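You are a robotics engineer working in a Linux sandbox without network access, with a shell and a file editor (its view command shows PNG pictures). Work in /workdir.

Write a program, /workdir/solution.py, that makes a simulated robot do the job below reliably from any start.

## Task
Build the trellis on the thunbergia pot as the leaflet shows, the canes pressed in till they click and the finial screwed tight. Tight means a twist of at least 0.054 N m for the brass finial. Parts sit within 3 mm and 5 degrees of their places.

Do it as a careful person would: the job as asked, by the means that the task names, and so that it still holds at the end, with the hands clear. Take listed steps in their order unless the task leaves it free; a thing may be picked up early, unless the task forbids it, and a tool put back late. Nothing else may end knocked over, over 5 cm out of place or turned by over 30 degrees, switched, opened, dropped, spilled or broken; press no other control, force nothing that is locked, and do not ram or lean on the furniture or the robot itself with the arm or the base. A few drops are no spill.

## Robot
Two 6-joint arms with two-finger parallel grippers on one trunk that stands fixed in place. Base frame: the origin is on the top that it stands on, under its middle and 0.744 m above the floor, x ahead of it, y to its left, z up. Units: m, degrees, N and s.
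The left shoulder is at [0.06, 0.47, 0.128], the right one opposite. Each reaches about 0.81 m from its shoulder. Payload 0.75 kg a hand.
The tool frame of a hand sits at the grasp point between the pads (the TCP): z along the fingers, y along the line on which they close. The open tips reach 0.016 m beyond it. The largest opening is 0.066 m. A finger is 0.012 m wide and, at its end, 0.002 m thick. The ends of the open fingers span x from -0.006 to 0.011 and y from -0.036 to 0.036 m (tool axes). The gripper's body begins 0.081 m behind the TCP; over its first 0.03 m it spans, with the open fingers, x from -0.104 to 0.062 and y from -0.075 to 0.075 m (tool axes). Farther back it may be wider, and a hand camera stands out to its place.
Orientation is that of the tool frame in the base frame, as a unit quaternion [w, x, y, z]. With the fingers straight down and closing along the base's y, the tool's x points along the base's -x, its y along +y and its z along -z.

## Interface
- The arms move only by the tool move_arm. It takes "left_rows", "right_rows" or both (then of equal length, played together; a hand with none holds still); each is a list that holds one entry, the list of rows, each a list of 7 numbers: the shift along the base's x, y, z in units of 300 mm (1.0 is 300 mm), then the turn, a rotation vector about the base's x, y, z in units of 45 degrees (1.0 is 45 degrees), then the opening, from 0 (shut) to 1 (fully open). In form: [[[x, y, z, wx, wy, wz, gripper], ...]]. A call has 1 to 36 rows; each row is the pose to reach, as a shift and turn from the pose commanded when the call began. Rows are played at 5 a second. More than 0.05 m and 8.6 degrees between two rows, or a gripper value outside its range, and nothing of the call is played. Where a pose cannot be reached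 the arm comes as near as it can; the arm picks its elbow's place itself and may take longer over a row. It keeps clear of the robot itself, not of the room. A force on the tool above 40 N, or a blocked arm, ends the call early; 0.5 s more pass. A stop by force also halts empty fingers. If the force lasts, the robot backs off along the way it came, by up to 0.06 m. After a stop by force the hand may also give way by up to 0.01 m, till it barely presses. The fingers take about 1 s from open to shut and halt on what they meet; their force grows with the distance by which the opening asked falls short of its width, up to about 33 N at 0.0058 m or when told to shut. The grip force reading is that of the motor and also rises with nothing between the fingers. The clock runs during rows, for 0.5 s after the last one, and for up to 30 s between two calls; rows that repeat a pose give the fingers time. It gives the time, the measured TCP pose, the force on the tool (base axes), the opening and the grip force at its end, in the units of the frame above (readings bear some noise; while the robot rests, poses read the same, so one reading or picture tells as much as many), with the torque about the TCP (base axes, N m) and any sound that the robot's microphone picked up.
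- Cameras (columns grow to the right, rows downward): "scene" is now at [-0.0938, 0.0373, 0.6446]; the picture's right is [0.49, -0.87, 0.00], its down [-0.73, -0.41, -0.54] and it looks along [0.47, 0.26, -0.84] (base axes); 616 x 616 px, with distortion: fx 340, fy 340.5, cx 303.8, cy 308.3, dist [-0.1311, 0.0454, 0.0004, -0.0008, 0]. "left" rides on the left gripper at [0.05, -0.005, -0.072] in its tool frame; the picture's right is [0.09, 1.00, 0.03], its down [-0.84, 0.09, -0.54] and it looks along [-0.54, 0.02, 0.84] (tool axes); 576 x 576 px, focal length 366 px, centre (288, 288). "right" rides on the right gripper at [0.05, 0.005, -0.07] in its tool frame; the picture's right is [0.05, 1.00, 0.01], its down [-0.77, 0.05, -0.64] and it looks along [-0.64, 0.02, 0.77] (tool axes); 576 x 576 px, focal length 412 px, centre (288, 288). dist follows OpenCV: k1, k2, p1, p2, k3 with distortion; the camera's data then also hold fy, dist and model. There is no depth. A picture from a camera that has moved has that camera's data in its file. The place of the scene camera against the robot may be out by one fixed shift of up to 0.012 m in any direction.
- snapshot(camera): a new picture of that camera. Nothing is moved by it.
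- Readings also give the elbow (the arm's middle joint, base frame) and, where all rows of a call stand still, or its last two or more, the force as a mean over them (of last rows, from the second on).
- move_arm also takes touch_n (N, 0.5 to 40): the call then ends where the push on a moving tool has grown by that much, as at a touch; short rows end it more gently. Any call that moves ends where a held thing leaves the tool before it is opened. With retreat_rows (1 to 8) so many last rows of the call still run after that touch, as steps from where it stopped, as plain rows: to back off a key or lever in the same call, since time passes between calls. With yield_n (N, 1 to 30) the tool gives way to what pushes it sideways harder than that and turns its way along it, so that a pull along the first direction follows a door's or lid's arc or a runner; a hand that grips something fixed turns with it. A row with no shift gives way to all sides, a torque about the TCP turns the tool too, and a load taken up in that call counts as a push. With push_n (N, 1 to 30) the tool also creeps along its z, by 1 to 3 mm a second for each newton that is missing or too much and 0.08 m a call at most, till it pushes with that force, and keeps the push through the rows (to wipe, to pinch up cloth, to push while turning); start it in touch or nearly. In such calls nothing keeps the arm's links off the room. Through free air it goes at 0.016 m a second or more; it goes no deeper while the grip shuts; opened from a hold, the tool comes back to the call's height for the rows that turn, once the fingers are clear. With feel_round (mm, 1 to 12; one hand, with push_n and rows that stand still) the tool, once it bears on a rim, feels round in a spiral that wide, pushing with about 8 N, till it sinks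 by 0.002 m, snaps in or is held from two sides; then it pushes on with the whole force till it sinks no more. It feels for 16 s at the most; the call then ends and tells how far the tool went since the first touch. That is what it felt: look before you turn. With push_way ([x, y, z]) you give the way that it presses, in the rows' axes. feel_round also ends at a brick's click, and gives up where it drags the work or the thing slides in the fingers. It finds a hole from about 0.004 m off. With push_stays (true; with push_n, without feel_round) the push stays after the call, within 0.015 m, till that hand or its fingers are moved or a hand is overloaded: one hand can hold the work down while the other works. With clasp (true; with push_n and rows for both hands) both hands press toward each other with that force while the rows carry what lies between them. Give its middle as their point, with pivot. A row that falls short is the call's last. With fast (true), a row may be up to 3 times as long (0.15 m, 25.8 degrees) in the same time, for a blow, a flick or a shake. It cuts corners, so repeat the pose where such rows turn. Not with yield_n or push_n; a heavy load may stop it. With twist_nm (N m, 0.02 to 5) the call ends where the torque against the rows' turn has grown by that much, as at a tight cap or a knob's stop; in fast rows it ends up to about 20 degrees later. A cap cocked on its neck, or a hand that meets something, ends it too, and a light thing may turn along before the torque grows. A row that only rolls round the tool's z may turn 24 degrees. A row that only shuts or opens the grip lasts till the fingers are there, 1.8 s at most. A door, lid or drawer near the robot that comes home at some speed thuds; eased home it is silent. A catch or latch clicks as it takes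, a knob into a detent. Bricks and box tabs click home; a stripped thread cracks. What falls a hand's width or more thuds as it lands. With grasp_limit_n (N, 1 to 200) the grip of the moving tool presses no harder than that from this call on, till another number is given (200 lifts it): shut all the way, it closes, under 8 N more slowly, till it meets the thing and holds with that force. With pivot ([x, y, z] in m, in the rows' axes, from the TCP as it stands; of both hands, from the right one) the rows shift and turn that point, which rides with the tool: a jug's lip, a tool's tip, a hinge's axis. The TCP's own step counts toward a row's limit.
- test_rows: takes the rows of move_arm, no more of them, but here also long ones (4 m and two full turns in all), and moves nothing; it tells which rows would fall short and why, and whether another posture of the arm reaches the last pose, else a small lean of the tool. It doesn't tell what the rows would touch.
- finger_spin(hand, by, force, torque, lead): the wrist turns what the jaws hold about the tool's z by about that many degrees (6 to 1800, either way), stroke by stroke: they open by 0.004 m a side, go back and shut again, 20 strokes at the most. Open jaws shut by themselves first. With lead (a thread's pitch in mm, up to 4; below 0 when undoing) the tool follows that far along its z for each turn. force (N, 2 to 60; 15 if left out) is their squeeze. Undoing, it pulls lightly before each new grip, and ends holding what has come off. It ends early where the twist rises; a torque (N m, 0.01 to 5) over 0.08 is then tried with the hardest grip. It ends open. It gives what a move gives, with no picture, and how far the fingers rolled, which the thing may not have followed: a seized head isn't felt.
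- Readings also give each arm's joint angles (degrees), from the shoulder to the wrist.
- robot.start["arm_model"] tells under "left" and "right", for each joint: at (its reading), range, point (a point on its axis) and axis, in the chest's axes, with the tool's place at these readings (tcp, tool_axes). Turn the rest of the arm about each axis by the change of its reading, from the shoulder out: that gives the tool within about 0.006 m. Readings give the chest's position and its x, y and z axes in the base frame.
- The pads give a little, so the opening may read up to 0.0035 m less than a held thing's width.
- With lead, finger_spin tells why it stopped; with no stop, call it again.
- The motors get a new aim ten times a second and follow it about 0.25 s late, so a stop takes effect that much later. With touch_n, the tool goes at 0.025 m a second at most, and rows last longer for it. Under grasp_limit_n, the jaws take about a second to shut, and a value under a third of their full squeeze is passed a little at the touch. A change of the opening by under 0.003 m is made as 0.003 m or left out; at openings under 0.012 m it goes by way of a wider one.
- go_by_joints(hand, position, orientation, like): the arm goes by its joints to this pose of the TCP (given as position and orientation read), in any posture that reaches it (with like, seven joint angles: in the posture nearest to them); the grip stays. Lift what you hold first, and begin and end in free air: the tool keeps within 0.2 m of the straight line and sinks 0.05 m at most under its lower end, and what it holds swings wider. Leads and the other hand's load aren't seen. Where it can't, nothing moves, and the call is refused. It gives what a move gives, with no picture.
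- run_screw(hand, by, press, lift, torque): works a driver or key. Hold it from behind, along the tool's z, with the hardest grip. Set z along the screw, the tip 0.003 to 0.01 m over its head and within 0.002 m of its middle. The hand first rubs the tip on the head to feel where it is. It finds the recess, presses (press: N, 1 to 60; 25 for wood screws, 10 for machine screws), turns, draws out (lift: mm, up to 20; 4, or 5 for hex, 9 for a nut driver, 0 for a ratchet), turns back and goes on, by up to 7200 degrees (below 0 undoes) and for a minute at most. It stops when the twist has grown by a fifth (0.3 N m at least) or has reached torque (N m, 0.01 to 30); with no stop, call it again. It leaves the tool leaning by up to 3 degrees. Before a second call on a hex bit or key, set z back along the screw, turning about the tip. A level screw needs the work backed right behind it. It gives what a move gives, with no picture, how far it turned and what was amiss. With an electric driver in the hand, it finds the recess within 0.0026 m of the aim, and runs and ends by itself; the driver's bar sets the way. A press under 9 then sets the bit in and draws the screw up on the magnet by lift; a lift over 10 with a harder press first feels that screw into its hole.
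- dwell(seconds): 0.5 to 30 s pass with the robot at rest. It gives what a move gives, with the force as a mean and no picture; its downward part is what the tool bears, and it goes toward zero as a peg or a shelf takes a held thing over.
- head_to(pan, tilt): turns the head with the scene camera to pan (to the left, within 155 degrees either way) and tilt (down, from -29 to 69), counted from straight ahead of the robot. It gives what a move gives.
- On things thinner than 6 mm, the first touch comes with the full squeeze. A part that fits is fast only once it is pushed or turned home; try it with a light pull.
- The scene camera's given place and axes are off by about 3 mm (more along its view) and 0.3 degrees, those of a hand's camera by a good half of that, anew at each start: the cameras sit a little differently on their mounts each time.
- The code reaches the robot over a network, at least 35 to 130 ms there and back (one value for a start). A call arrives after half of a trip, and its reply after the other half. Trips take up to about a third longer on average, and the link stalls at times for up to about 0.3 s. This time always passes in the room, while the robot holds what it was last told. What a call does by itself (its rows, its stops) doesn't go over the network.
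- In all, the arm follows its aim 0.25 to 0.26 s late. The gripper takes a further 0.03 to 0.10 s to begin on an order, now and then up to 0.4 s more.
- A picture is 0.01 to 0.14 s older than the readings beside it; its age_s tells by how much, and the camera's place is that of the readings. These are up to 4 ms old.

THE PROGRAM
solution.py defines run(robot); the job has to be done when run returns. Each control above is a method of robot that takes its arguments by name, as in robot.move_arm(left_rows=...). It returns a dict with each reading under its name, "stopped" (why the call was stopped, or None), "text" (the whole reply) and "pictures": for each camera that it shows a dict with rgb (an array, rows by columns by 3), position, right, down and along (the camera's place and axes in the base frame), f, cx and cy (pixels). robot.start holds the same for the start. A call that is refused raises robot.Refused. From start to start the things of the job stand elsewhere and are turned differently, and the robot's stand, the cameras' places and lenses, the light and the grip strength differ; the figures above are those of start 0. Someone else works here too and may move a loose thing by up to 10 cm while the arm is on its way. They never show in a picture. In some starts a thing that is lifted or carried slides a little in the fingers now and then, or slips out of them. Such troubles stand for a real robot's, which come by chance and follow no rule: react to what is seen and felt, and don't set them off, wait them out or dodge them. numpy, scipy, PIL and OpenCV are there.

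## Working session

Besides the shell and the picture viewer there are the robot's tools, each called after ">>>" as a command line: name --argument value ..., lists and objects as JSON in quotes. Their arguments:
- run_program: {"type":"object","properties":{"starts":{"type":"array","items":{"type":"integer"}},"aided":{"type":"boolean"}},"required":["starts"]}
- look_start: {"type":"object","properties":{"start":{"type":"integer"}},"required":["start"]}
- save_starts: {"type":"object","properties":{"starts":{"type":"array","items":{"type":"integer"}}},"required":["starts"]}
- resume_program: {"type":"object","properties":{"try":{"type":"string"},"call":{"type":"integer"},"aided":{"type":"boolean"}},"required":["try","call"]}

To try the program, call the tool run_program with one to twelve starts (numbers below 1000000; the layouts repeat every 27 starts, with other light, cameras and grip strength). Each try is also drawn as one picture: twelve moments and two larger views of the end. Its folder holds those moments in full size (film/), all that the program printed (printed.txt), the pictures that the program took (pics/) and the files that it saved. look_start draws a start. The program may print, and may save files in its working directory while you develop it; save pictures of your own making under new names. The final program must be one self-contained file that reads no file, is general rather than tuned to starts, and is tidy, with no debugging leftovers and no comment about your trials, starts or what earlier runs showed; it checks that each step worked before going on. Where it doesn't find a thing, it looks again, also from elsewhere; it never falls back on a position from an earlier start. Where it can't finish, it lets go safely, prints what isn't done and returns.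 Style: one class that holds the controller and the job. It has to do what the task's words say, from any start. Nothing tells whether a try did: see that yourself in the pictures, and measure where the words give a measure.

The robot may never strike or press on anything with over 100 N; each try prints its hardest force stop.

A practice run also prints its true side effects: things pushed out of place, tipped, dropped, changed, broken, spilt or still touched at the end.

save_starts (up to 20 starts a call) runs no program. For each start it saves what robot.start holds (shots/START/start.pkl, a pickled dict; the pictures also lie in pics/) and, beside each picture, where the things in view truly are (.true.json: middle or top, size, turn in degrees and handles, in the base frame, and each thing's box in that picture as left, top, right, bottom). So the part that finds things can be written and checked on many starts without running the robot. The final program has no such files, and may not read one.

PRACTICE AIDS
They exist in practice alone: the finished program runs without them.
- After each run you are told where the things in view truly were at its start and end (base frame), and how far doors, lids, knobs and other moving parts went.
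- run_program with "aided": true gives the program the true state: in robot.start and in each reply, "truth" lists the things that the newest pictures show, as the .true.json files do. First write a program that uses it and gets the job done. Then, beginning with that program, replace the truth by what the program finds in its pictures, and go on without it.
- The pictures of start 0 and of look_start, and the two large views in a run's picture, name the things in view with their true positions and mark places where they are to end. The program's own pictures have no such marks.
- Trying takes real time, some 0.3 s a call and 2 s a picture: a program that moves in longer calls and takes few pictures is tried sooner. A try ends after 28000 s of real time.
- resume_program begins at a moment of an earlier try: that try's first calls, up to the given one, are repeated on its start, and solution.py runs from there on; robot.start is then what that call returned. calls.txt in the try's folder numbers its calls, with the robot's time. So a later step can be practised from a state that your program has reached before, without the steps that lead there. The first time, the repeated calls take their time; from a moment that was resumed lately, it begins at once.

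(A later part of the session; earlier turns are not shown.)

```bash
cd /workdir/dev && cat src/4_* src/5_*
```

```text
# ---------------------------------------------------------------- pictures

def make_view(picture):
    """A picture as a camera model and one image per colour that is bright where that colour is."""
    rgb = cv2.GaussianBlur(picture["rgb"].astype(np.float32), (0, 0), 0.8)
    light = rgb.mean(axis=2)
    grey = rgb[(np.ptp(rgb, axis=2) < 0.3 * light) & (light > np.percentile(light, 55)) & (rgb.max(axis=2) < 250)]
    if len(grey) > 5000:
        white = np.median(grey, axis=0)
        rgb = rgb * (white.mean() / white)
    red, green, blue = np.moveaxis(rgb, 2, 0)
    light = rgb.mean(axis=2)
    colours = np.stack([red - (green + blue) / 2, green - red, -light - 1.5 * np.ptp(rgb, axis=2),
                        10 * ((red + green) / 2 - blue) / np.sqrt(2 * light + 20), blue, 2 * light])
    u, _, vt = np.linalg.svd(np.array([picture["right"], picture["down"], picture["along"]]).T)
    pose = shift(picture["position"])
    pose[:3, :3] = u @ vt
    leafy = cv2.resize(cv2.erode(colours[GREEN], np.ones((5, 5))), None, fx=2, fy=2) > 8
    return SimpleNamespace(rgb=rgb, colours=colours, leafy=leafy, pose=pose,
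                           focal=np.array([picture["f"], picture.get("fy", picture["f"])]),
                           centre=np.array([picture["cx"], picture["cy"]]),
                           distortion=np.array(picture.get("dist", np.zeros(5)), float))


def project(view, points):
    """Pixels of points that are given in the camera's frame."""
    xy = (points[..., :2] / points[..., 2:].clip(0.005)).clip(-3, 3)
    if view.distortion.any():
        k1, k2, p1, p2, k3 = view.distortion[:5]
        x, y = xy[..., 0], xy[..., 1]
        r2 = x * x + y * y
        radial = 1 + r2.clip(max=2) * (k1 + r2.clip(max=2) * (k2 + r2.clip(max=2) * k3))
        xy = np.stack([x * radial + 2 * p1 * x * y + p2 * (r2 + 2 * x * x),
                       y * radial + 2 * p2 * x * y + p1 * (r2 + 2 * y * y)], axis=-1)
    return xy * view.focal + view.centre


def in_picture(view, pixels, border=3):
    return ((pixels >= border) & (pixels < np.array(view.rgb.shape[1::-1]) - border)).all(axis=-1)


def outline(view, part, pose, screens, border=3):
    """The edges that a part shows among other solids (camera frame): points, normals and colours."""
    solids = placed(part.solids, pose) + screens
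    depths = np.array([np.linalg.norm(corners.mean(axis=0)) for corners, _ in solids] + [np.inf])
    kinds = np.array([GREEN if colour == LEAF else colour for _, colour in solids] + [-1])
    height, width = view.rgb.shape[:2]
    front = np.full((2 * height, 2 * width), len(solids), np.uint8)
    gap, rows = (2.0 if view.distortion.any() else 4.0), [np.zeros((0, 7))]
    for index in np.argsort(-depths[:-1]):
        corners, colour = solids[index]
        if corners[:, 2].max() < 0.02:
            continue
        pixels = project(view, corners)
        hull = cv2.convexHull(pixels.astype(np.float32), returnPoints=False).ravel()
        behind = front.copy() if colour == LEAF else None
        cv2.fillConvexPoly(front, np.int32(32 * pixels[hull]), int(index), shift=4)
        if colour == LEAF:
            front = np.where(view.leafy, front, behind)
        if index < len(part.solids):
            ahead = np.roll(hull, -1)
            sides = pixels[ahead] - pixels[hull]
            lengths = np.linalg.norm(sides, axis=1) + 1e-9
            ends = np.cumsum(lengths)
            marks = np.arange(gap / 2, ends[-1], gap)
            side = np.searchsorted(ends, marks)
            left = ((ends[side] - marks) / lengths[side])[:, None]
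            rows.append(np.c_[corners[hull[side]] * left + corners[ahead[side]] * (1 - left),
                              sides[side, ::-1] * [1, -1] / lengths[side, None],
                              np.full(len(side), colour), np.ones(len(side))])
    rims = part.rims[inverse(pose)[2, 3] > part.rims[:, 2]]
    if len(rims):
        pixels, along, outward = (project(view, apply(pose, rims[:, :3] + step))
                                  for step in (0, 1e-4 * rims[:, 3:6], 1e-4 * rims[:, 6:9]))
        normals = (along - pixels)[:, ::-1] * [1, -1]
        normals *= (np.sign((normals * (outward - pixels)).sum(axis=1))
                    / (np.linalg.norm(normals, axis=1) + 1e-12))[:, None]
        # Where the wall under an edge shows, only the light tells the two apart.
        points = apply(pose, rims[:, :3])
        walled = ((rims[:, 6:9] @ pose[:3, :3].T) * points).sum(axis=1) < 0
        distinct = np.linalg.norm(pixels - np.roll(pixels, 1, axis=0), axis=1) > 0.7
        rows.append(np.c_[points, normals, np.where(walled, BRIGHT, rims[:, 9]), np.zeros(len(points))][distinct])
    rows = np.vstack(rows)
    points, normals, colours, silhouette = rows[:, :3], rows[:, 3:5], rows[:, 5].astype(int), rows[:, 6] > 0
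    pixels = project(view, points)
    seen = in_picture(view, pixels, border) & (points[:, 2] > 0.02)
    for step in (0.3 * gap, 0.75 * gap):
        x, y = np.rint(2 * (pixels + step * normals)).astype(int).T
        other = front[y.clip(0, 2 * height - 1), x.clip(0, 2 * width - 1)]
        seen &= depths[other] > np.linalg.norm(points, axis=1) - 0.018
        seen &= ~silhouette | ((kinds[other] != colours) & (kinds[other] != ROBOT))
    return apply(inverse(pose), points[seen]), normals[seen], colours[seen]


def find_edges(view, pixels, normals, colours, reach):
    """Where each colour falls off along its normal, within reach pixels, and whether it does at all."""
    steps = np.arange(-reach - 1, reach + 1.01, 0.5)
    line = pixels[:, None] + steps[:, None] * normals[:, None]
    values = map_coordinates(view.colours, [np.repeat(colours[:, None], len(steps), 1), line[..., 1], line[..., 0]],
                             order=1, mode="nearest")
    fall = values[:, :-2] - values[:, 2:]
    if not view.distortion.any():
        # From close by, the rims of glossy parts mirror their surroundings, so any change of colour counts.
        rgb = cv2.remap(view.rgb, line.astype(np.float32), None, cv2.INTER_LINEAR)
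        fall = (fall.clip(0) + np.linalg.norm(rgb[:, :-2] - rgb[:, 2:], axis=2)) / 2
    before, here, after, steps = fall[:, :-2], fall[:, 1:-1], fall[:, 2:], steps[2:-2]
    merit = np.sqrt(here.clip(0)) * np.exp(-0.5 * (steps / reach)**2) * (here >= before) * (here > after) * (here > 3)
    best = np.arange(len(pixels)), merit.argmax(axis=1)
    offsets = steps[best[1]] + 0.25 * (before - after)[best] / (before - 2 * here + after)[best].clip(max=-1e-6)
    return pixels + offsets.clip(-reach, reach)[:, None] * normals, merit[best] > 0


def hunt(view, edges, guess, start, doubt, reach):
    """The change of a guessed pose that lays edges best on the picture's, by a random search from coarse to fine."""
    points, normals, colours = (column[::1 + len(column) // 130] for column in edges)
    changes, root = np.array([start]), np.linalg.cholesky(doubt)
    slopes = np.zeros((*view.colours.shape, 2), np.float32)
    for width in np.geomspace(1, 4 / reach, 2 + int(np.log2(reach / 4))):
        blur = np.clip(reach * width / 10, 1.2, 6)
        for colour in np.unique(colours):
            smooth = cv2.GaussianBlur(view.colours[colour], (0, 0), blur) * blur / 48
            slopes[colour, 1:-1, 1:-1] = np.dstack([cv2.Sobel(smooth, -1, 1, 0), cv2.Sobel(smooth, -1, 0, 1)])[1:-1, 1:-1]
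        offspring = np.repeat(changes, int(500 + 30 * reach * width) // len(changes), axis=0)
        changes = np.vstack([changes, offspring + width * CHANCE.normal(size=offspring.shape) @ root.T])
        half = Rotation.from_rotvec(changes[:, 3:] / 2).inv().as_matrix()
        pixels = project(view, apply(guess, (points @ half + changes[:, None, :3]) @ half))
        x, y = np.moveaxis(np.rint(pixels).astype(int).clip(0, slopes.shape[1] - 1), 2, 0)
        merit = np.tanh(-np.einsum("spa,pa->sp", slopes[colours, y, x], normals)).mean(axis=1)
        changes = changes[np.argsort(((changes @ inverse(root).T)**2).sum(axis=1) / 300 - merit)[:25]]
    return changes[0]


def fit(view, part, guess, doubt, screens, start):
    """Fits a part's outline near a guessed pose in the camera's frame, whose covariance is doubt.

    It begins off the guess by start. Gives the pose, the share of the outline that was found and the fit's normal equations.
    """
    prior = np.diag(np.full(7, 1 / 0.4**2))
    prior[:6, :6] = inverse(doubt)
    state = np.r_[start, 0.0]
    result = SimpleNamespace(pose=guess, share=0.0, count=0, surprise=0.0, merit=0.0)

    def pixels_at(points, change):
        return project(view, apply(guess @ from_vector(state[:6] + change), points))

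    slope = jacobian(lambda change: pixels_at(part.bulk[:, :3], change), 6)[1]
    reach = min(110, 3 * np.sqrt(np.median(np.einsum("pai,ij,paj->pa", slope, doubt, slope).max(axis=1))))
    reaches = (4, 3, 2, 2) if view.distortion.any() else (9, 6, 4, 2.5, 2)
    if reach > reaches[0]:
        edges = outline(view, part, guess @ from_vector(start), screens, -reach / 4)
        if len(edges[0]) < 10:
            return result
        state[:6] = hunt(view, edges, guess, start, doubt, reach)
    for reach in reaches:
        points, normals, colours = outline(view, part, guess @ from_vector(state), screens)
        if len(points) < 10:
            return result
        goal, found = find_edges(view, pixels_at(points, 0), normals, colours, reach)
        for _ in range(2):
            # The seventh unknown is by how many pixels blur and shadow swell the outline.
            miss, slope = jacobian(lambda change: ((pixels_at(points, change[:6]) - goal) * normals).sum(axis=1)
                                   + state[6] + change[6], 7)
            weighted = slope.T * found / (1 + (2.5 * miss / reach)**2)**2 * min(2.5, 150 / len(points))
            state -= np.linalg.solve(weighted @ slope + prior, weighted @ miss + prior @ state)
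    pose = guess @ from_vector(state)
    miss, slope = jacobian(lambda change: ((project(view, apply(pose @ from_vector(change), points)) - goal)
                                           * normals).sum(axis=1) + state[6] + change[6], 7)
    good = found & (abs(miss) < np.maximum(1.0, part.blur * view.focal[0] / apply(pose, points)[:, 2]))
    weighted = slope.T * found / (1 + (miss / 0.8)**2)**2 * min(2.5, 150 / len(points))
    hessian, gradient = weighted @ slope, weighted @ miss
    swell = hessian[:6, 6] / (hessian[6, 6] + prior[6, 6])
    surprise = state[:6] @ prior[:6, :6] @ state[:6]
    return SimpleNamespace(pose=pose, share=good.mean(), count=good.sum(), pixels=pixels_at(points, 0), good=good,
                           surprise=surprise, merit=good.sum() / (len(good) + 3) - (surprise / 60)**2,
                           hessian=hessian[:6, :6] - np.outer(swell, hessian[6, :6]),
                           gradient=gradient[:6] - swell * (gradient[6] + prior[6, 6] * state[6]))


def scan(view, camera, part, floor, screens):
    """The likeliest poses of a part on a floor (a pose that also scales it), as (merit, pose).

    The picture, less the screens, is laid on level planes, where the part's marks are tried at each place.
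    """
    cell, image = 0.003, view.colours[part.colour] / part.contrast
    for corners, _ in screens:
        if corners[:, 2].min() > 0.02:
            cv2.fillConvexPoly(image, cv2.convexHull(np.int32(project(view, corners))), np.nan)
    grid = np.moveaxis(np.mgrid[-0.3:1.05:cell, -0.6:0.75:cell, :1], 0, -1)[:, :, 0]
    ground, planes = apply(inverse(camera), grid), {}

    def sample(point):
        height = round(point[2] / cell)
        if height not in planes:
            points = ground + height * cell * camera[2, :3]
            pixels = np.where(points[..., 2:] > 0.02, project(view, points), -9).astype(np.float32)
            planes[height] = cv2.remap(image, pixels, None, cv2.INTER_LINEAR, borderValue=np.nan)
        return np.roll(planes[height], -np.rint(point[:2] / cell).astype(int), axis=(0, 1))

    tries = [(angle, size) for angle in part.headings for size in part.sizes]
    best, which = np.zeros(grid.shape[:2], np.float32), np.zeros(grid.shape[:2], int)
    for index, (angle, size) in enumerate(tries):
        merit = sum(cv2.patchNaNs((sample(inside) - sample(outside)).clip(-1, 1), 0)
                    for inside, outside in apply(floor @ turn("z", angle), size * part.marks)) / len(part.marks)
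        best, which = np.maximum(best, merit), np.where(merit > best, index, which)
    peaks = np.argwhere((best == cv2.dilate(best, np.ones((15, 15)))) & (best > 0.4))
    return [(best[x, y], shift(grid[x, y] + floor[:3, 3]) @ turn("z", tries[which[x, y]][0]))
            for x, y in sorted(peaks, key=lambda peak: -best[tuple(peak)])[:6]]


# ---------------------------------------------------------------- the controller

def spread(shifts, turns):
    """Standard deviations of a pose, from millimetres and degrees."""
    return np.r_[np.broadcast_to(shifts, 3) / 1000, np.radians(np.broadcast_to(turns, 3))]


ARM_DOUBT = np.r_[np.radians([2.0] * 6), 0.03, 0.05, 0.1]
WANDER, FLEX, SLIDE = spread(0.6, 0.2), spread(1.5, 0.7), spread([3, 0.3, 4], [1, 7, 1])
SLACK = np.radians([0.15, 0.9, 0.45, 0.1, 0.2, 0.15])
ON_TABLE, IN_BLOCK = spread([7, 7, 0.3], [0.2, 0.2, 10]), spread([2, 2, 0.5], [1, 1, 0.1])
NUDGE, PERCHED, ASKEW = spread([2, 2, 0], [0, 0, 2]), spread([1, 1, 3], [2, 2, 1]), spread(6, 5)
STIFFNESS = 1200
TAKE_SPARE, RELEASE_SPARE = 0.013, 0.008
FENCE_SIDES, FENCE_MARGIN = around(36), 0.18
LOOSE, ATTEMPTS = ("table", "block"), 10


class TrellisBuilder:
    """Does the job. Whatever doesn't go as planned raises a RuntimeError, on which its step is tried anew."""

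    def __init__(self, robot):
        self.robot, self.read = robot, robot.start
        self.opening = dict.fromkeys(HANDS, FULL_OPENING)
        self.slack, self.way = dict.fromkeys(HANDS, SLACK), dict.fromkeys(HANDS, np.zeros(6))
        self.mount = {hand: inverse(self.read_tool(hand)) @ make_view(robot.start["pictures"][hand]).pose
                      for hand in HANDS}
        self.things = {name: SimpleNamespace(part=KIT.get(name, CANE), support=None) for name in [*KIT, *CANES]}
        self.extent = (np.array([*SHOULDER.values()]) @ FENCE_SIDES.T).max(axis=0)
        self.calibrated, self.working, self.aim, self.failed_aims, self.doubted = set(), None, None, [], None
        self.done, self.clicked, self.pot_heading = {}, False, 0.0
        self.slots, self.state, self.covariance = {}, np.zeros(0), np.zeros((0, 0))
        self.renew("scale", [0.05], 0.97)
        self.renew("table", [0.006], -0.005)
        self.renew("scene camera", spread(7, 0.4))
        for hand in HANDS:
            self.renew(hand + " joints", ARM_DOUBT)
            self.renew(hand + " camera", spread(2, 0.3))
            self.renew(hand + " wander", WANDER)

    # One Kalman filter holds the errors of arms and cameras and the pose of every part.

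    def renew(self, name, deviations, value=0.0):
        """Starts an estimate afresh."""
        if name not in self.slots:
            self.slots[name] = len(self.state) + np.arange(len(deviations))
            self.state = np.pad(self.state, (0, len(deviations)))
            self.covariance = np.pad(self.covariance, (0, len(deviations)))
        self.fade(name, deviations, 0.0)
        self.state[self.slots[name]] = value

    def fade(self, name, deviations, kept):
        slot = self.slots[name]
        self.state[slot] *= kept
        self.covariance[slot] *= kept
        self.covariance[:, slot] *= kept
        self.loosen(name, np.sqrt(1 - kept**2) * np.array(deviations))

    def loosen(self, name, deviations):
        self.covariance[self.slots[name], self.slots[name]] += np.square(deviations)

    def value(self, name):
        return self.state[self.slots[name]]

    @property
    def scale(self):
        return self.value("scale")[0]

    @property
    def table(self):
        return self.value("table")[0]

    def read_tool(self, hand):
        pose = shift(self.read[hand + "_position"])
        pose[:3, :3] = Rotation.from_quat(np.roll(self.read[hand + "_orientation"], -1)).as_matrix()
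        return pose

    def joints(self, hand):
        return backward(hand, self.read_tool(hand))[0]

    def tools_at(self, hand, joints):
        """Where the tool truly is at rows of read joint angles."""
        true = joints + joint_errors(joints, self.value(hand + " joints"))
        return forward(hand, true)[0] @ from_vector(self.value(hand + " wander"))

    def joints_for(self, hand, tools):
        """Rows of read joint angles that truly bring the tool to these poses."""
        joints = true = backward(hand, tools @ inverse(from_vector(self.value(hand + " wander"))))
        for _ in range(2):
            joints = true - joint_errors(joints, self.value(hand + " joints"))
        return np.where(true[:, 2:3] < np.radians(16), -np.pi, joints)

    def tool(self, hand):
        return self.tools_at(hand, self.joints(hand))[0]

    def camera(self, name, view):
        error = from_vector(self.value(name + " camera"))
        if name == "scene":
            return shift(error[:3, 3]) @ view.pose @ shift(-error[:3, 3]) @ error
        return self.tools_at(name, backward(name, view.pose @ inverse(self.mount[name])))[0] @ self.mount[name] @ error

    def frame(self, support):
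        if support == "table":
            return shift(0, 0, self.table)
        return self.tool(support) if support in HANDS else self.pose(support)

    def pose(self, name):
        thing = self.things[name]
        return self.frame(thing.support) @ thing.pivot @ from_vector(self.value(name)) @ thing.rest

    def put(self, name, support, pose, deviations):
        """Notes that a thing rests on the table, on another thing or in a hand."""
        thing, local = self.things[name], inverse(self.frame(support)) @ pose
        thing.support, thing.pivot = support, shift((PAD_MIDDLE, 0, 0.007) if support in HANDS else local[:3, 3])
        thing.rest = inverse(thing.pivot) @ local
        self.renew(name, deviations)

    def lose(self, name):
        if name == "pot" and self.base(name):
            self.pot_heading = heading(self.pose(name)[:3, 0])
        for other, thing in self.things.items():
            if other == name or thing.support == name == "block":
                thing.support = None

    def base(self, name):
        """The table or the hand that bears a thing in the end; None while the thing is lost."""
        return self.base(self.things[name].support) if name in self.things else name

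    def held(self, hand):
        return next((name for name, thing in self.things.items() if thing.support == hand), None)

    def middle(self, name):
        return apply(self.sized(self.pose(name)), self.things[name].part.bulk[:, :3].mean(axis=0))

    def resting(self, part):
        return self.sized(np.eye(4)) @ part.rest @ inverse(self.sized(np.eye(4)))

    def sized(self, pose):
        """A pose that also scales a model to the kit's size."""
        return pose @ np.diag([self.scale] * 3 + [1])

    def seen_from(self, camera, view, name):
        """A thing's pose in the camera's frame, in a world shrunk so that the kit has its nominal size."""
        pose = inverse(self.camera(camera, view)) @ self.pose(name)
        pose[:3, 3] /= self.scale
        return pose

    def linearised(self, camera, view, name, origin):
        """How a thing's pose in the camera differs from origin, and how that changes with the state."""
        names, link = ["scale", "table"], name
        while link in self.things:
            names, link = names + [link], self.things[link].support
        names += [slot for slot in self.slots if slot.split()[0] in (camera, link) and slot != "table"]
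        used, state = np.concatenate([self.slots[slot] for slot in names]), self.state

        def difference(change):
            self.state = state.copy()
            self.state[used] += change
            return to_vector(inverse(origin) @ self.seen_from(camera, view, name))

        slope = np.zeros((6, len(state)))
        miss, slope[:, used] = jacobian(difference, len(used))
        self.state = state
        return miss, slope

    def screens(self, camera, view, name=None):
        """The solids that may hide a thing, or else all known solids, in the frame that seen_from uses."""
        solids = [] if camera == "scene" else placed(
            [(corners, ROBOT) for corners in finger_hulls(self.read[camera + "_opening"])], self.tool(camera))
        for other in filter(self.base, self.things):
            own = [] if name and other in (name, "block", "leaflet") else self.things[other].part.solids
            if other == "pot":
                beside = name != "pot" and (not name or self.things[name].support in LOOSE)
                own = PLANT + (POT_BODY if beside else [])
            solids += placed(own, self.sized(self.pose(other)))
        return placed(solids, inverse(self.sized(self.camera(camera, view))))

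    def match(self, camera, view, name, tries=1):
        """The best of some fits of a thing's outline, which begin at its estimate and at random poses near it."""
        guess = self.seen_from(camera, view, name)
        slope = self.linearised(camera, view, name, guess)[1]
        doubt = slope @ self.covariance @ slope.T + np.diag(spread(0.3, 0.2)**2)
        part, screens, fits = self.things[name].part, self.screens(camera, view, name), []
        if part is CANE and self.things[name].support != "block" and not self.sits(name, self.next_seat, 0.008, 0.008):
            part = BARE_CANE
        for start in [np.zeros(6), *CHANCE.multivariate_normal(np.zeros(6), doubt / 2, tries - 1)]:
            fits.append(fit(view, part, guess, doubt, screens, start))
            if fits[-1].merit > 0.9:
                break
        return max(fits, key=lambda found: found.merit)

    def measure(self, camera, view, name):
        """Looks for a thing where it should be, with more and more leeway; if it is there, all estimates learn."""
        support, firm, options = self.things[name].support, self.covariance, []
        leeways = {name: SLIDE if support in HANDS else NUDGE if support in LOOSE else PERCHED / 2}
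        if camera not in (support, "scene"):
            leeways[camera + " wander"] = FLEX
        for level, tries, enough in ((0, 1, 0.88), (1, 2, 0.78), (2, 6, 0.0)):
            self.covariance = firm.copy()
            for slot, leeway in leeways.items():
                self.loosen(slot, leeway * np.repeat([level, level**2], 3))
            found = self.match(camera, view, name, tries)
            options.append((found.merit - level * (0.02 + 2 / (1 + found.count)), found, self.covariance))
            if found.merit > enough:
                break
        merit, found, covariance = max(options, key=lambda option: option[0])
        self.covariance = covariance if merit > 0.6 else firm
        if merit > 0.6:
            self.learn(camera, view, name, found)
        return merit > 0.6

    def learn(self, camera, view, name, found):
        before = self.state
        for _ in range(2):
            miss, slope = self.linearised(camera, view, name, found.pose)
            doubt = slope @ self.covariance @ slope.T + np.diag(spread(0.15, 0.1)**2)
            gain = self.covariance @ slope.T @ inverse(np.eye(6) + found.hessian @ doubt)
            self.state = before - gain @ (found.hessian @ (miss + slope @ (before - self.state)) + found.gradient)
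        self.covariance = self.covariance - gain @ found.hessian @ slope @ self.covariance
        self.covariance = (self.covariance + self.covariance.T) / 2

    def look(self, camera):
        return make_view(self.robot.snapshot(camera=camera)["pictures"][camera])

    def observe(self, hand, *names):
        """Measures what a hand holds and these things, of which the last must be in its place."""
        view, held = self.look(hand), self.held(hand)
        require(not held or self.measure(hand, view, held), f"the {held} doesn't show in the {hand} hand")
        if not [self.measure(hand, view, name) for name in names][-1]:
            self.doubted = names[-1]
            raise RuntimeError(f"the {names[-1]} doesn't show where it was")
```

```bash
cd /workdir/dev && cat src/6_* src/7_*
```

```text
    # Moving

    def call(self, control, **arguments):
        before = {hand: self.joints(hand) for hand in HANDS}
        self.read = getattr(self.robot, control)(**arguments)
        self.clicked |= any(sound in self.read["text"] for sound in ("snap", "click"))
        for hand in HANDS:
            gone, held = np.linalg.norm(self.joints(hand) - before[hand]), self.held(hand)
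            self.fade(hand + " wander", WANDER, np.exp(-gone / 0.7))
            if held and self.read[hand + "_opening"] < 0.002:
                self.lose(held)
                raise RuntimeError(f"the {held} slipped out of the {hand} hand")
            if held and gone > 0.001:
                self.loosen(held, spread([0.2, 0.02, 0.3], [0.05, 0.4, 0.05]))
        return self.read

    def play(self, hand, tools, start=None, **options):
        """Plays read poses as rows that count from the present reading."""
        start, tools = self.read_tool(hand) if start is None else start, np.array(tools)
        turns = Rotation.from_matrix(tools[:, :3, :3] @ start[:3, :3].T).as_rotvec(degrees=True)
        rows = np.c_[(tools[:, :3, 3] - start[:3, 3]) / 0.3, turns / 45,
                     np.full(len(tools), self.opening[hand] / FULL_OPENING)]
        reply = self.call("move_arm", **{hand + "_rows": [rows.tolist()]}, **options)
        require(not reply["stopped"] or "twist_nm" in options, f"the {hand} arm was stopped: {reply['stopped']}")
        require("out of reach" not in reply["text"], f"the {hand} arm fell short of its aim")

    def follow(self, hand, waypoints, step=0.03, **options):
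        """Goes through rows of joint angles.

        Friction keeps each joint short of its command, so one that turns back first takes up that slack.
        """
        first, slack, former = self.joints(hand), self.slack[hand], self.way[hand]
        here, way, path = first, former, [first + slack * former]
        for waypoint in waypoints:
            before, way = way, np.where(abs(waypoint - here) > 0.0005, np.sign(waypoint - here), way)
            for goal in (here, waypoint)[int((way == before).all()):]:
                path += list(between(hand, path[-1], goal + slack * way, 0.03 if goal is here else step))
            here = waypoint
        near = abs(here - first).max() < 0.3
        self.way[hand], tools = np.zeros(6), forward(hand, path + path[-1:] * (2 if near else 4))[0]
        for start in range(0, len(tools) - 1, 21):
            self.play(hand, tools[start + 1:start + 22], tools[start], **options)
            if self.read["stopped"]:
                return
        if near:
            overshoot = (self.joints(hand) - here).clip(-0.01, 0.01) * (way - former)
            self.slack[hand] = (slack - overshoot / 12).clip(SLACK / 3, 3 * SLACK)
        self.way[hand] = way

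    def line(self, hand, goal, step=0.015):
        """Moves the tool straight to a true pose nearby."""
        start = self.tool(hand)
        change = to_vector(inverse(start) @ goal)
        shares = np.linspace(0, 1, 2 + int(np.linalg.norm(change[:3]) / step))[1:]
        joints = self.joints_for(hand, np.array([start @ from_vector(share * change) for share in shares]))
        self.follow(hand, joints[margins(joints) > -4])

    def rise(self, hand, height):
        self.settle(hand, shift(height * UP) @ self.tool(hand), within=0.004)

    def back_off(self, hand):
        self.settle(hand, self.tool(hand) @ shift(0, 0, -0.045), within=0.005)

    def settle(self, hand, goal, point=(0, 0, 0), within=0.0006):
        """Moves on until a point of the tool lies where the goal pose has it."""
        for move in range(11):
            self.line(hand, goal)
            miss = np.linalg.norm((apply(self.tool(hand), point) - apply(goal, point)) * [1, 1, 0.4])
            if miss < within + 0.0001 * move:
                break
        require(miss < within + 0.003, f"the {hand} hand doesn't get to its aim")

    def set_opening(self, hand, opening):
        self.opening[hand] = opening
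        self.play(hand, [self.read_tool(hand)] * 2)

    def push(self, hand, force, seconds=2.0):
        """Pushes down, and eases off again by as much as the soft arm has given."""
        self.way[hand] = np.zeros(6)
        self.play(hand, [self.read_tool(hand)] * int(5 * seconds), push_n=force, push_way=[0, 0, -1])
        self.play(hand, [shift(force / STIFFNESS * UP) @ self.read_tool(hand)] * 2)

    # Planning

    def posts(self, without=None):
        """Everything that stands in the way, as upright posts."""
        rows = [[0, 0, 10, -1, self.table], MAST, ARM_BASES]
        for name, thing in self.things.items():
            if self.base(name) == "table" and name != without:
                bulk = thing.part.bulk[-1:] if thing.part is CANE and lean(self.pose(name)) < 10 else thing.part.bulk
                points, radii = apply(self.sized(self.pose(name)), bulk[:, :3]), self.scale * bulk[:, 3]
                rows.append(np.c_[points[:, :2], radii, -np.ones(len(bulk)), points[:, 2] + radii])
        return np.vstack(rows)

    def room(self, hand, joints, posts, opening, load=()):
        """The least gap between the arm, with the balls of its load, and the posts, for rows of joint angles.

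        Gaps count for less at the bulky parts, whose places are less sure than the fingers'.
        Walls aren't seen, so the hand also keeps within a fence around the places where the kit has stood.
        """
        tools, limbs = forward(hand, joints + joint_errors(joints, self.value(hand + " joints")))
        bulk = np.vstack([hand_balls(opening), *load])
        points = bulk[:, :3] @ np.swapaxes(tools[:, :3, :3], 1, 2) + tools[:, None, :3, 3]
        fence = ((self.extent + FENCE_MARGIN - points @ FENCE_SIDES.T).min(axis=2) - bulk[:, 3]).min(axis=1)
        radii = np.r_[bulk[:, 3], LIMB_RADII]
        free = (gaps(np.hstack([points, limbs]), posts) - radii) * (0.018 / radii).clip(max=1)
        return np.minimum(fence, free.min(axis=1))

    def load(self, hand):
        name = self.held(hand)
        if not name:
            return ()
        bulk = self.things[name].part.bulk
        return np.c_[apply(inverse(self.tool(hand)) @ self.sized(self.pose(name)), bulk[:, :3]), bulk[:, 3]]

    def rate(self, hand, tools, posts, opening, lead=0.045):
        """A cost for each tool pose; infinite unless the arm can be there, and above and behind it by lead."""
        joints = np.array([self.joints_for(hand, poses)
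                           for poses in (tools, shift(lead * UP) @ tools, tools @ shift(-lead * UP))])
        margin = margins(joints).min(axis=0)
        able = (margin > 0) & (abs(joints - joints[0]).max(axis=(0, 2)) < 0.8)
        room = np.zeros(len(tools))
        for rows in joints[::-1] if lead else joints[:1]:
            room[able] = self.room(hand, rows[able], posts, opening)
            able &= room > 0.001
        costs = np.full(len(tools), np.inf)
        costs[able] = (3 * np.exp(-room[able] / 0.005) + 2 * np.exp(-margin[able] / 8)
                       + 3 * np.exp(-(np.degrees(joints[0, able, 4]) - 14) / 12))
        for failed, aim in self.failed_aims:
            costs += 2 * (failed == hand) * np.exp(-(((tools - aim) / [0.7, 0.7, 0.7, 0.1])**2).sum(axis=(1, 2)))
        return np.where(costs < 8, costs, np.inf)

    def best(self, hand, tools, costs):
        """The index of the tool pose that costs least, the way to it included."""
        require(np.isfinite(costs).any(), f"the {hand} arm finds no pose for its next move")
        return (costs + 0.2 * abs(self.joints_for(hand, tools) - self.joints(hand)).max(axis=1)).argmin()

    def route(self, hand, goal):
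        """Waypoints to these joint angles that keep the arm and its load clear of everything."""
        start, posts, load = self.joints(hand), self.posts(), self.load(hand)
        opening = max(self.opening[hand], self.read[hand + "_opening"])
        ends = self.room(hand, np.array([start, goal]), posts, opening, load)

        def raised(joints, height):
            """The same wrist, higher and where need be nearer to the shoulder."""
            tool = shift(height * UP) @ forward(hand, joints)[0][0]
            wrist = tool[:3, 3] - HAND_LENGTH * tool[:3, 2] - SHOULDER[hand]
            tool[:2, 3] -= wrist[:2] * max(0, 1 - np.sqrt(max(0.01, 0.585**2 - wrist[2]**2)) / np.hypot(*wrist[:2]))
            return backward(hand, tool)[0]

        def tried(vias):
            """By how much a way falls short of the gap that it should keep, its least gap, and its waypoints."""
            waypoints = np.vstack([np.clip(vias, JOINT_LOW + 0.14, JOINT_HIGH - 0.14), goal])
            path = np.vstack([between(hand, a, b, 0.015) for a, b in zip([start, *waypoints], waypoints)])
            tools = forward(hand, np.vstack([start, path]))[0][:, :3, 3]
            gone = np.cumsum(np.linalg.norm(np.diff(tools, axis=0), axis=1))
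            wanted = np.minimum(0.025, np.minimum(ends[0] + 0.2 * gone, ends[1] + 0.2 * (gone[-1] - gone)) - 0.002)
            room = self.room(hand, path, posts, opening, load)
            return ((wanted - room) / (room.clip(0) + 0.004)).max(), room.min(), waypoints

        options = [np.linspace(start, goal, 4)[1:3]] + [[raised(start, up), raised(goal, down)] for up, down in sorted(
            ((up, down) for up in (0.03, 0.08, 0.16, 0.25) for down in (0.03, 0.08, 0.16, 0.25)), key=sum)]
        high = [np.r_[joints[0], np.radians([-25, 75]), joints[3:]] for joints in (start, goal)]
        options += [[raised(start, up), *high, raised(goal, up)] for up in (0.04, 0.1, 0.2)]
        shortfall, gap, waypoints = tried(options.pop(0))
        for _ in range(300):
            if shortfall <= (0 if options else 0.3):
                break
            nudge = CHANCE.normal(0, 0.25 * CHANCE.random(), waypoints[:-1].shape)
            other = tried(options.pop(0) if options else waypoints[:-1] + nudge)
            if other[0] < shortfall:
                shortfall, gap, waypoints = other
        require(gap > min(0.004, *ends) - 0.004, f"the {hand} arm finds no free way")
        return waypoints

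    def travel(self, hand, goal):
        """Takes the tool to a true pose, with the other arm out of the way."""
        if self.working not in (None, hand):
            self.park(self.working)
        self.working, self.aim = hand, (hand, goal)
        joints = self.joints_for(hand, goal)[0]
        require(margins(joints) > -4, f"the {hand} arm doesn't reach its aim")
        self.follow(hand, self.route(hand, joints))

    def park(self, hand):
        folded = np.radians([[swing, -40, 105, 0, 112, 0] for swing in (0, -15, 15, -30, 30)])
        room = self.room(hand, folded, self.posts(), FULL_OPENING, self.load(hand))
        goal = folded[room.clip(max=0.06).argmax()]
        if abs(goal - self.joints(hand)).max() > 0.1:
            self.follow(hand, self.route(hand, goal))
        self.working = None if self.working == hand else self.working

    def viewpoints(self, hand, point, distance, slant=0):
        """Tool poses from which the hand's camera sees a point, and costs that favour this distance and slant."""
        angles, tilts, extras = np.mgrid[0:360:15, 0:61:15, 0:0.19:0.06].reshape(3, -1)
        tools = np.array([shift(point) @ turn("z", angle) @ from_above(tilt) @ shift(-CAMERA_IN_TOOL - far * SIGHT_LINE)
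                          for angle, tilt, far in zip(angles, tilts, distance + extras)])
        costs = self.rate(hand, tools, self.posts() + [0, 0, 0.025, 0, 0.025], FULL_OPENING, 0.0)
        rays = np.linspace(point, tools[:, :3, 3] + tools[:, :3, :3] @ CAMERA_IN_TOOL, 11, axis=1)[:, 3:]
        return tools, costs + abs(tilts - slant) / 30 + 12 * extras + 2 * (gaps(rays, self.posts()).min(axis=1) < 0.01)

    def switch_cost(self, hand):
        return 0.3 * (hand != self.working) + 0.5 * (hand not in self.calibrated)

    def grip_costs(self, name, poses, grips, spare, askew):
        """For each hand, pose, grip and spin, the cost of holding a thing there, the jaws opening by spare."""
        part = self.things[name].part
        tools = np.reshape(poses, (-1, 1, 1, 4, 4)) @ np.array(
            [[turn("z", spin) @ shift(self.scale * way.hold) @ way.tool for spin in part.spins] for way in grips])
        slope = abs(tools[..., 2, 1]) - abs(tools[..., 2, 1]).min(axis=2, keepdims=True)
        level = slope < askew
        costs = np.full((len(HANDS), *level.shape), np.inf)
        for hand, own in zip(HANDS, costs):
            own[level] = self.rate(hand, tools[level], self.posts(name), self.scale * part.width + spare)
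        return costs + 6 * slope

    def placing_costs(self, name, poses):
        """For each hand, pose and grip, the cost of putting a thing there."""
        grips = self.things[name].part.grips
        return self.grip_costs(name, poses, grips, RELEASE_SPARE, 0.1).min(axis=3) + [way.cost for way in grips]

    def taking_costs(self, name, grips):
        """For each hand, grip and spin, the cost of taking a thing from where it is."""
        costs = self.grip_costs(name, self.pose(name), grips, TAKE_SPARE, 0.4)[:, 0]
        return costs + np.array([self.switch_cost(hand) for hand in HANDS])[:, None, None]

    def stopovers(self, name, seat):
        """Free poses of a thing on the table, their costs by hand and grip, and the cost of going on to its seat."""
        part = self.things[name].part
        spots = np.mgrid[-0.1:0.7:0.05, -0.5:0.6:0.05, :1].reshape(3, -1).T + self.table * UP
        size = np.linalg.norm(apply(part.rest, part.bulk[:, :3])[:, :2], axis=1).max()
        free = gaps(spots, self.posts(name)[1:]) - size
        spots = spots[(spots @ FENCE_SIDES.T < self.extent).all(axis=1) & (free > 0.045)]
        poses = np.array([shift(spot) @ turn("z", angle) @ self.resting(part)
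                          for spot in spots for angle in range(0, 360, 45)])
        costs = self.placing_costs(name, poses)
        onward = self.placing_costs(name, self.pose_of(seat)) if self.base(seat.support) else 0
        return poses, costs, (costs + onward).min(axis=(0, 2))

    # Finding things

    def find(self, camera, view, name, support, poses, deviations):
        """Notes a thing at the one of these poses where its outline fits best, if it fits at any."""
        fits = []
        for pose in poses:
            self.put(name, support, pose, deviations)
            fits.append(self.match(camera, view, name, 1 if support in LOOSE else 8))
        found, pose = max(zip(fits, poses), key=lambda pair: pair[0].merit)
        if found.merit < self.things[name].part.sure:
            self.things[name].support = None
            return False
        # A place on the table was guessed from this same picture, so the guess itself tells nothing.
        self.put(name, support, pose, deviations + (support == "table") * spread([50, 50, 0], 0))
        self.learn(camera, view, name, found)
        self.extent = np.maximum(self.extent, FENCE_SIDES @ self.middle(name))
        return True

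    def sightings(self, camera, view, part, height=0.0):
        """The likeliest places of a part at this height over the table, as (merit, pose)."""
        floor = self.sized(shift((self.table + self.scale * height) * UP))
        return scan(view, self.camera(camera, view), part, floor, self.screens(camera, view))

    def vacant(self, pose):
        return all(np.linalg.norm((self.pose(name) - pose)[:3, 3]) > 0.02 for name in filter(self.base, CANES))

    def search(self, camera, view):
        """Looks in one picture for everything that is lost."""
        for name in self.lost():
            if name == "leaflet":
                for merit, pose in self.sightings(camera, view, LEAFLET)[:1]:
                    if merit > LEAFLET.sure:
                        self.put(name, "table", pose, np.zeros(6))
            else:
                any(self.find(camera, view, name, *guess) for guess in self.guesses(camera, view, self.things[name].part))

    def guesses(self, camera, view, part):
        """Where a lost part may be, the likeliest first, as (support, poses, deviations)."""
        for seat in SEATS:
            # From afar, leaves can pass for a cane in its seat.
            due = seat is self.next_seat and camera in HANDS or part is not CANE
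            if due and seat.part is part and self.base(seat.support):
                yield seat.support, [self.pose_of(seat)], ASKEW
        if part is CANE and self.base("block"):
            for hole in filter(self.vacant, map(shift, apply(self.sized(self.pose("block")), BLOCK_HOLES))):
                yield "block", [hole], IN_BLOCK
        for _, pose in self.sightings(camera, view, part):
            angles = (0, -20, 20, 160, 180, 200) if lean(part.rest) > 30 else (0, -5, 5)
            if part is POT:
                pose = pose @ turn("z", 90 * round((self.pot_heading - heading(pose[:3, 0])) / 90))
            yield "table", [pose @ turn("z", angle) @ self.resting(part) for angle in angles], ON_TABLE

    def face(self, point, distance, slant=0):
        """Turns the camera of the free hand that gets there best on a point; gives that hand."""
        options = {hand: self.viewpoints(hand, point, distance, slant) for hand in HANDS if not self.held(hand)}
        hand = min(options, key=lambda hand: options[hand][1].min() + self.switch_cost(hand))
        tool = options[hand][0][self.best(hand, *options[hand])]
        self.calibrate(hand)
        self.opening[hand] = FULL_OPENING
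        self.travel(hand, tool)
        return hand

    def outlooks(self):
        """More and more views of the table: from the turned head, then from the hands."""
        pan, tilt = self.robot.start["head pan, tilt"]
        for aside, down in ((-35, 66), (35, 66), (0, tilt)):
            self.call("head_to", pan=pan + aside, tilt=down)
            self.search("scene", self.look("scene"))
        points = [self.pose_of(self.next_seat)[:3, 3]] if self.base(self.next_seat.support) else []
        points += [self.pose(name)[:3, 3] + 0.15 * way for name in filter(self.base, ("pot", "block")) for way in around(4)]
        for point in points:
            if self.lost():
                with suppress(RuntimeError):
                    hand = self.face(point, 0.27)
                    self.search(hand, self.look(hand))

    def lost(self):
        return [name for name, thing in self.things.items() if not thing.support]

    def survey(self):
        """Takes both arms out of the way, checks where the loose things are and finds the lost ones."""
        for hand in sorted(HANDS, key=lambda hand: hand != self.working):
            self.park(hand)
        view = self.look("scene")
        for name, thing in self.things.items():
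            if self.base(name) == "table" and name != "leaflet" and not (name in CANES and name in self.done.values()):
                self.loosen(name, NUDGE * (thing.support in LOOSE))
                if name == self.doubted and name in CANES or not self.measure("scene", view, name):
                    self.lose(name)
        self.doubted = None
        self.search("scene", view)
        if self.lost():
            self.outlooks()

    def calibrate(self, hand):
        """Looks at the pot with the wrist rolled three ways, which tells the errors of this arm and its camera."""
        rolls = [np.inf]
        for distance in (0.27, 0.22, 0.2) if hand not in self.calibrated else ():
            require(self.base("pot"), "the pot isn't found")
            tools, costs = self.viewpoints(hand, apply(self.pose("pot"), SOCKET_TOP * self.scale * UP), distance)
            fresh = abs(self.joints_for(hand, tools)[:, 5:] - rolls).min(axis=1).clip(max=1.1)
            self.opening[hand] = FULL_OPENING
            self.travel(hand, tools[self.best(hand, tools, costs - 4 * fresh)])
            self.observe(hand, "pot")
            rolls.append(self.joints(hand)[5])
        self.calibrated.add(hand)

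    def inspect(self, name):
        """Tells from close by how a lying thing is turned."""
        hand = self.face(self.middle(name), 0.2)
        view, middle = self.look(hand), shift(self.middle(name))
        poses = [middle @ turn("z", angle) @ inverse(middle) @ self.pose(name) for angle in range(0, 360, 30)]
        require(self.find(hand, view, name, "table", poses, ON_TABLE), f"the {name} doesn't show where it was")
```

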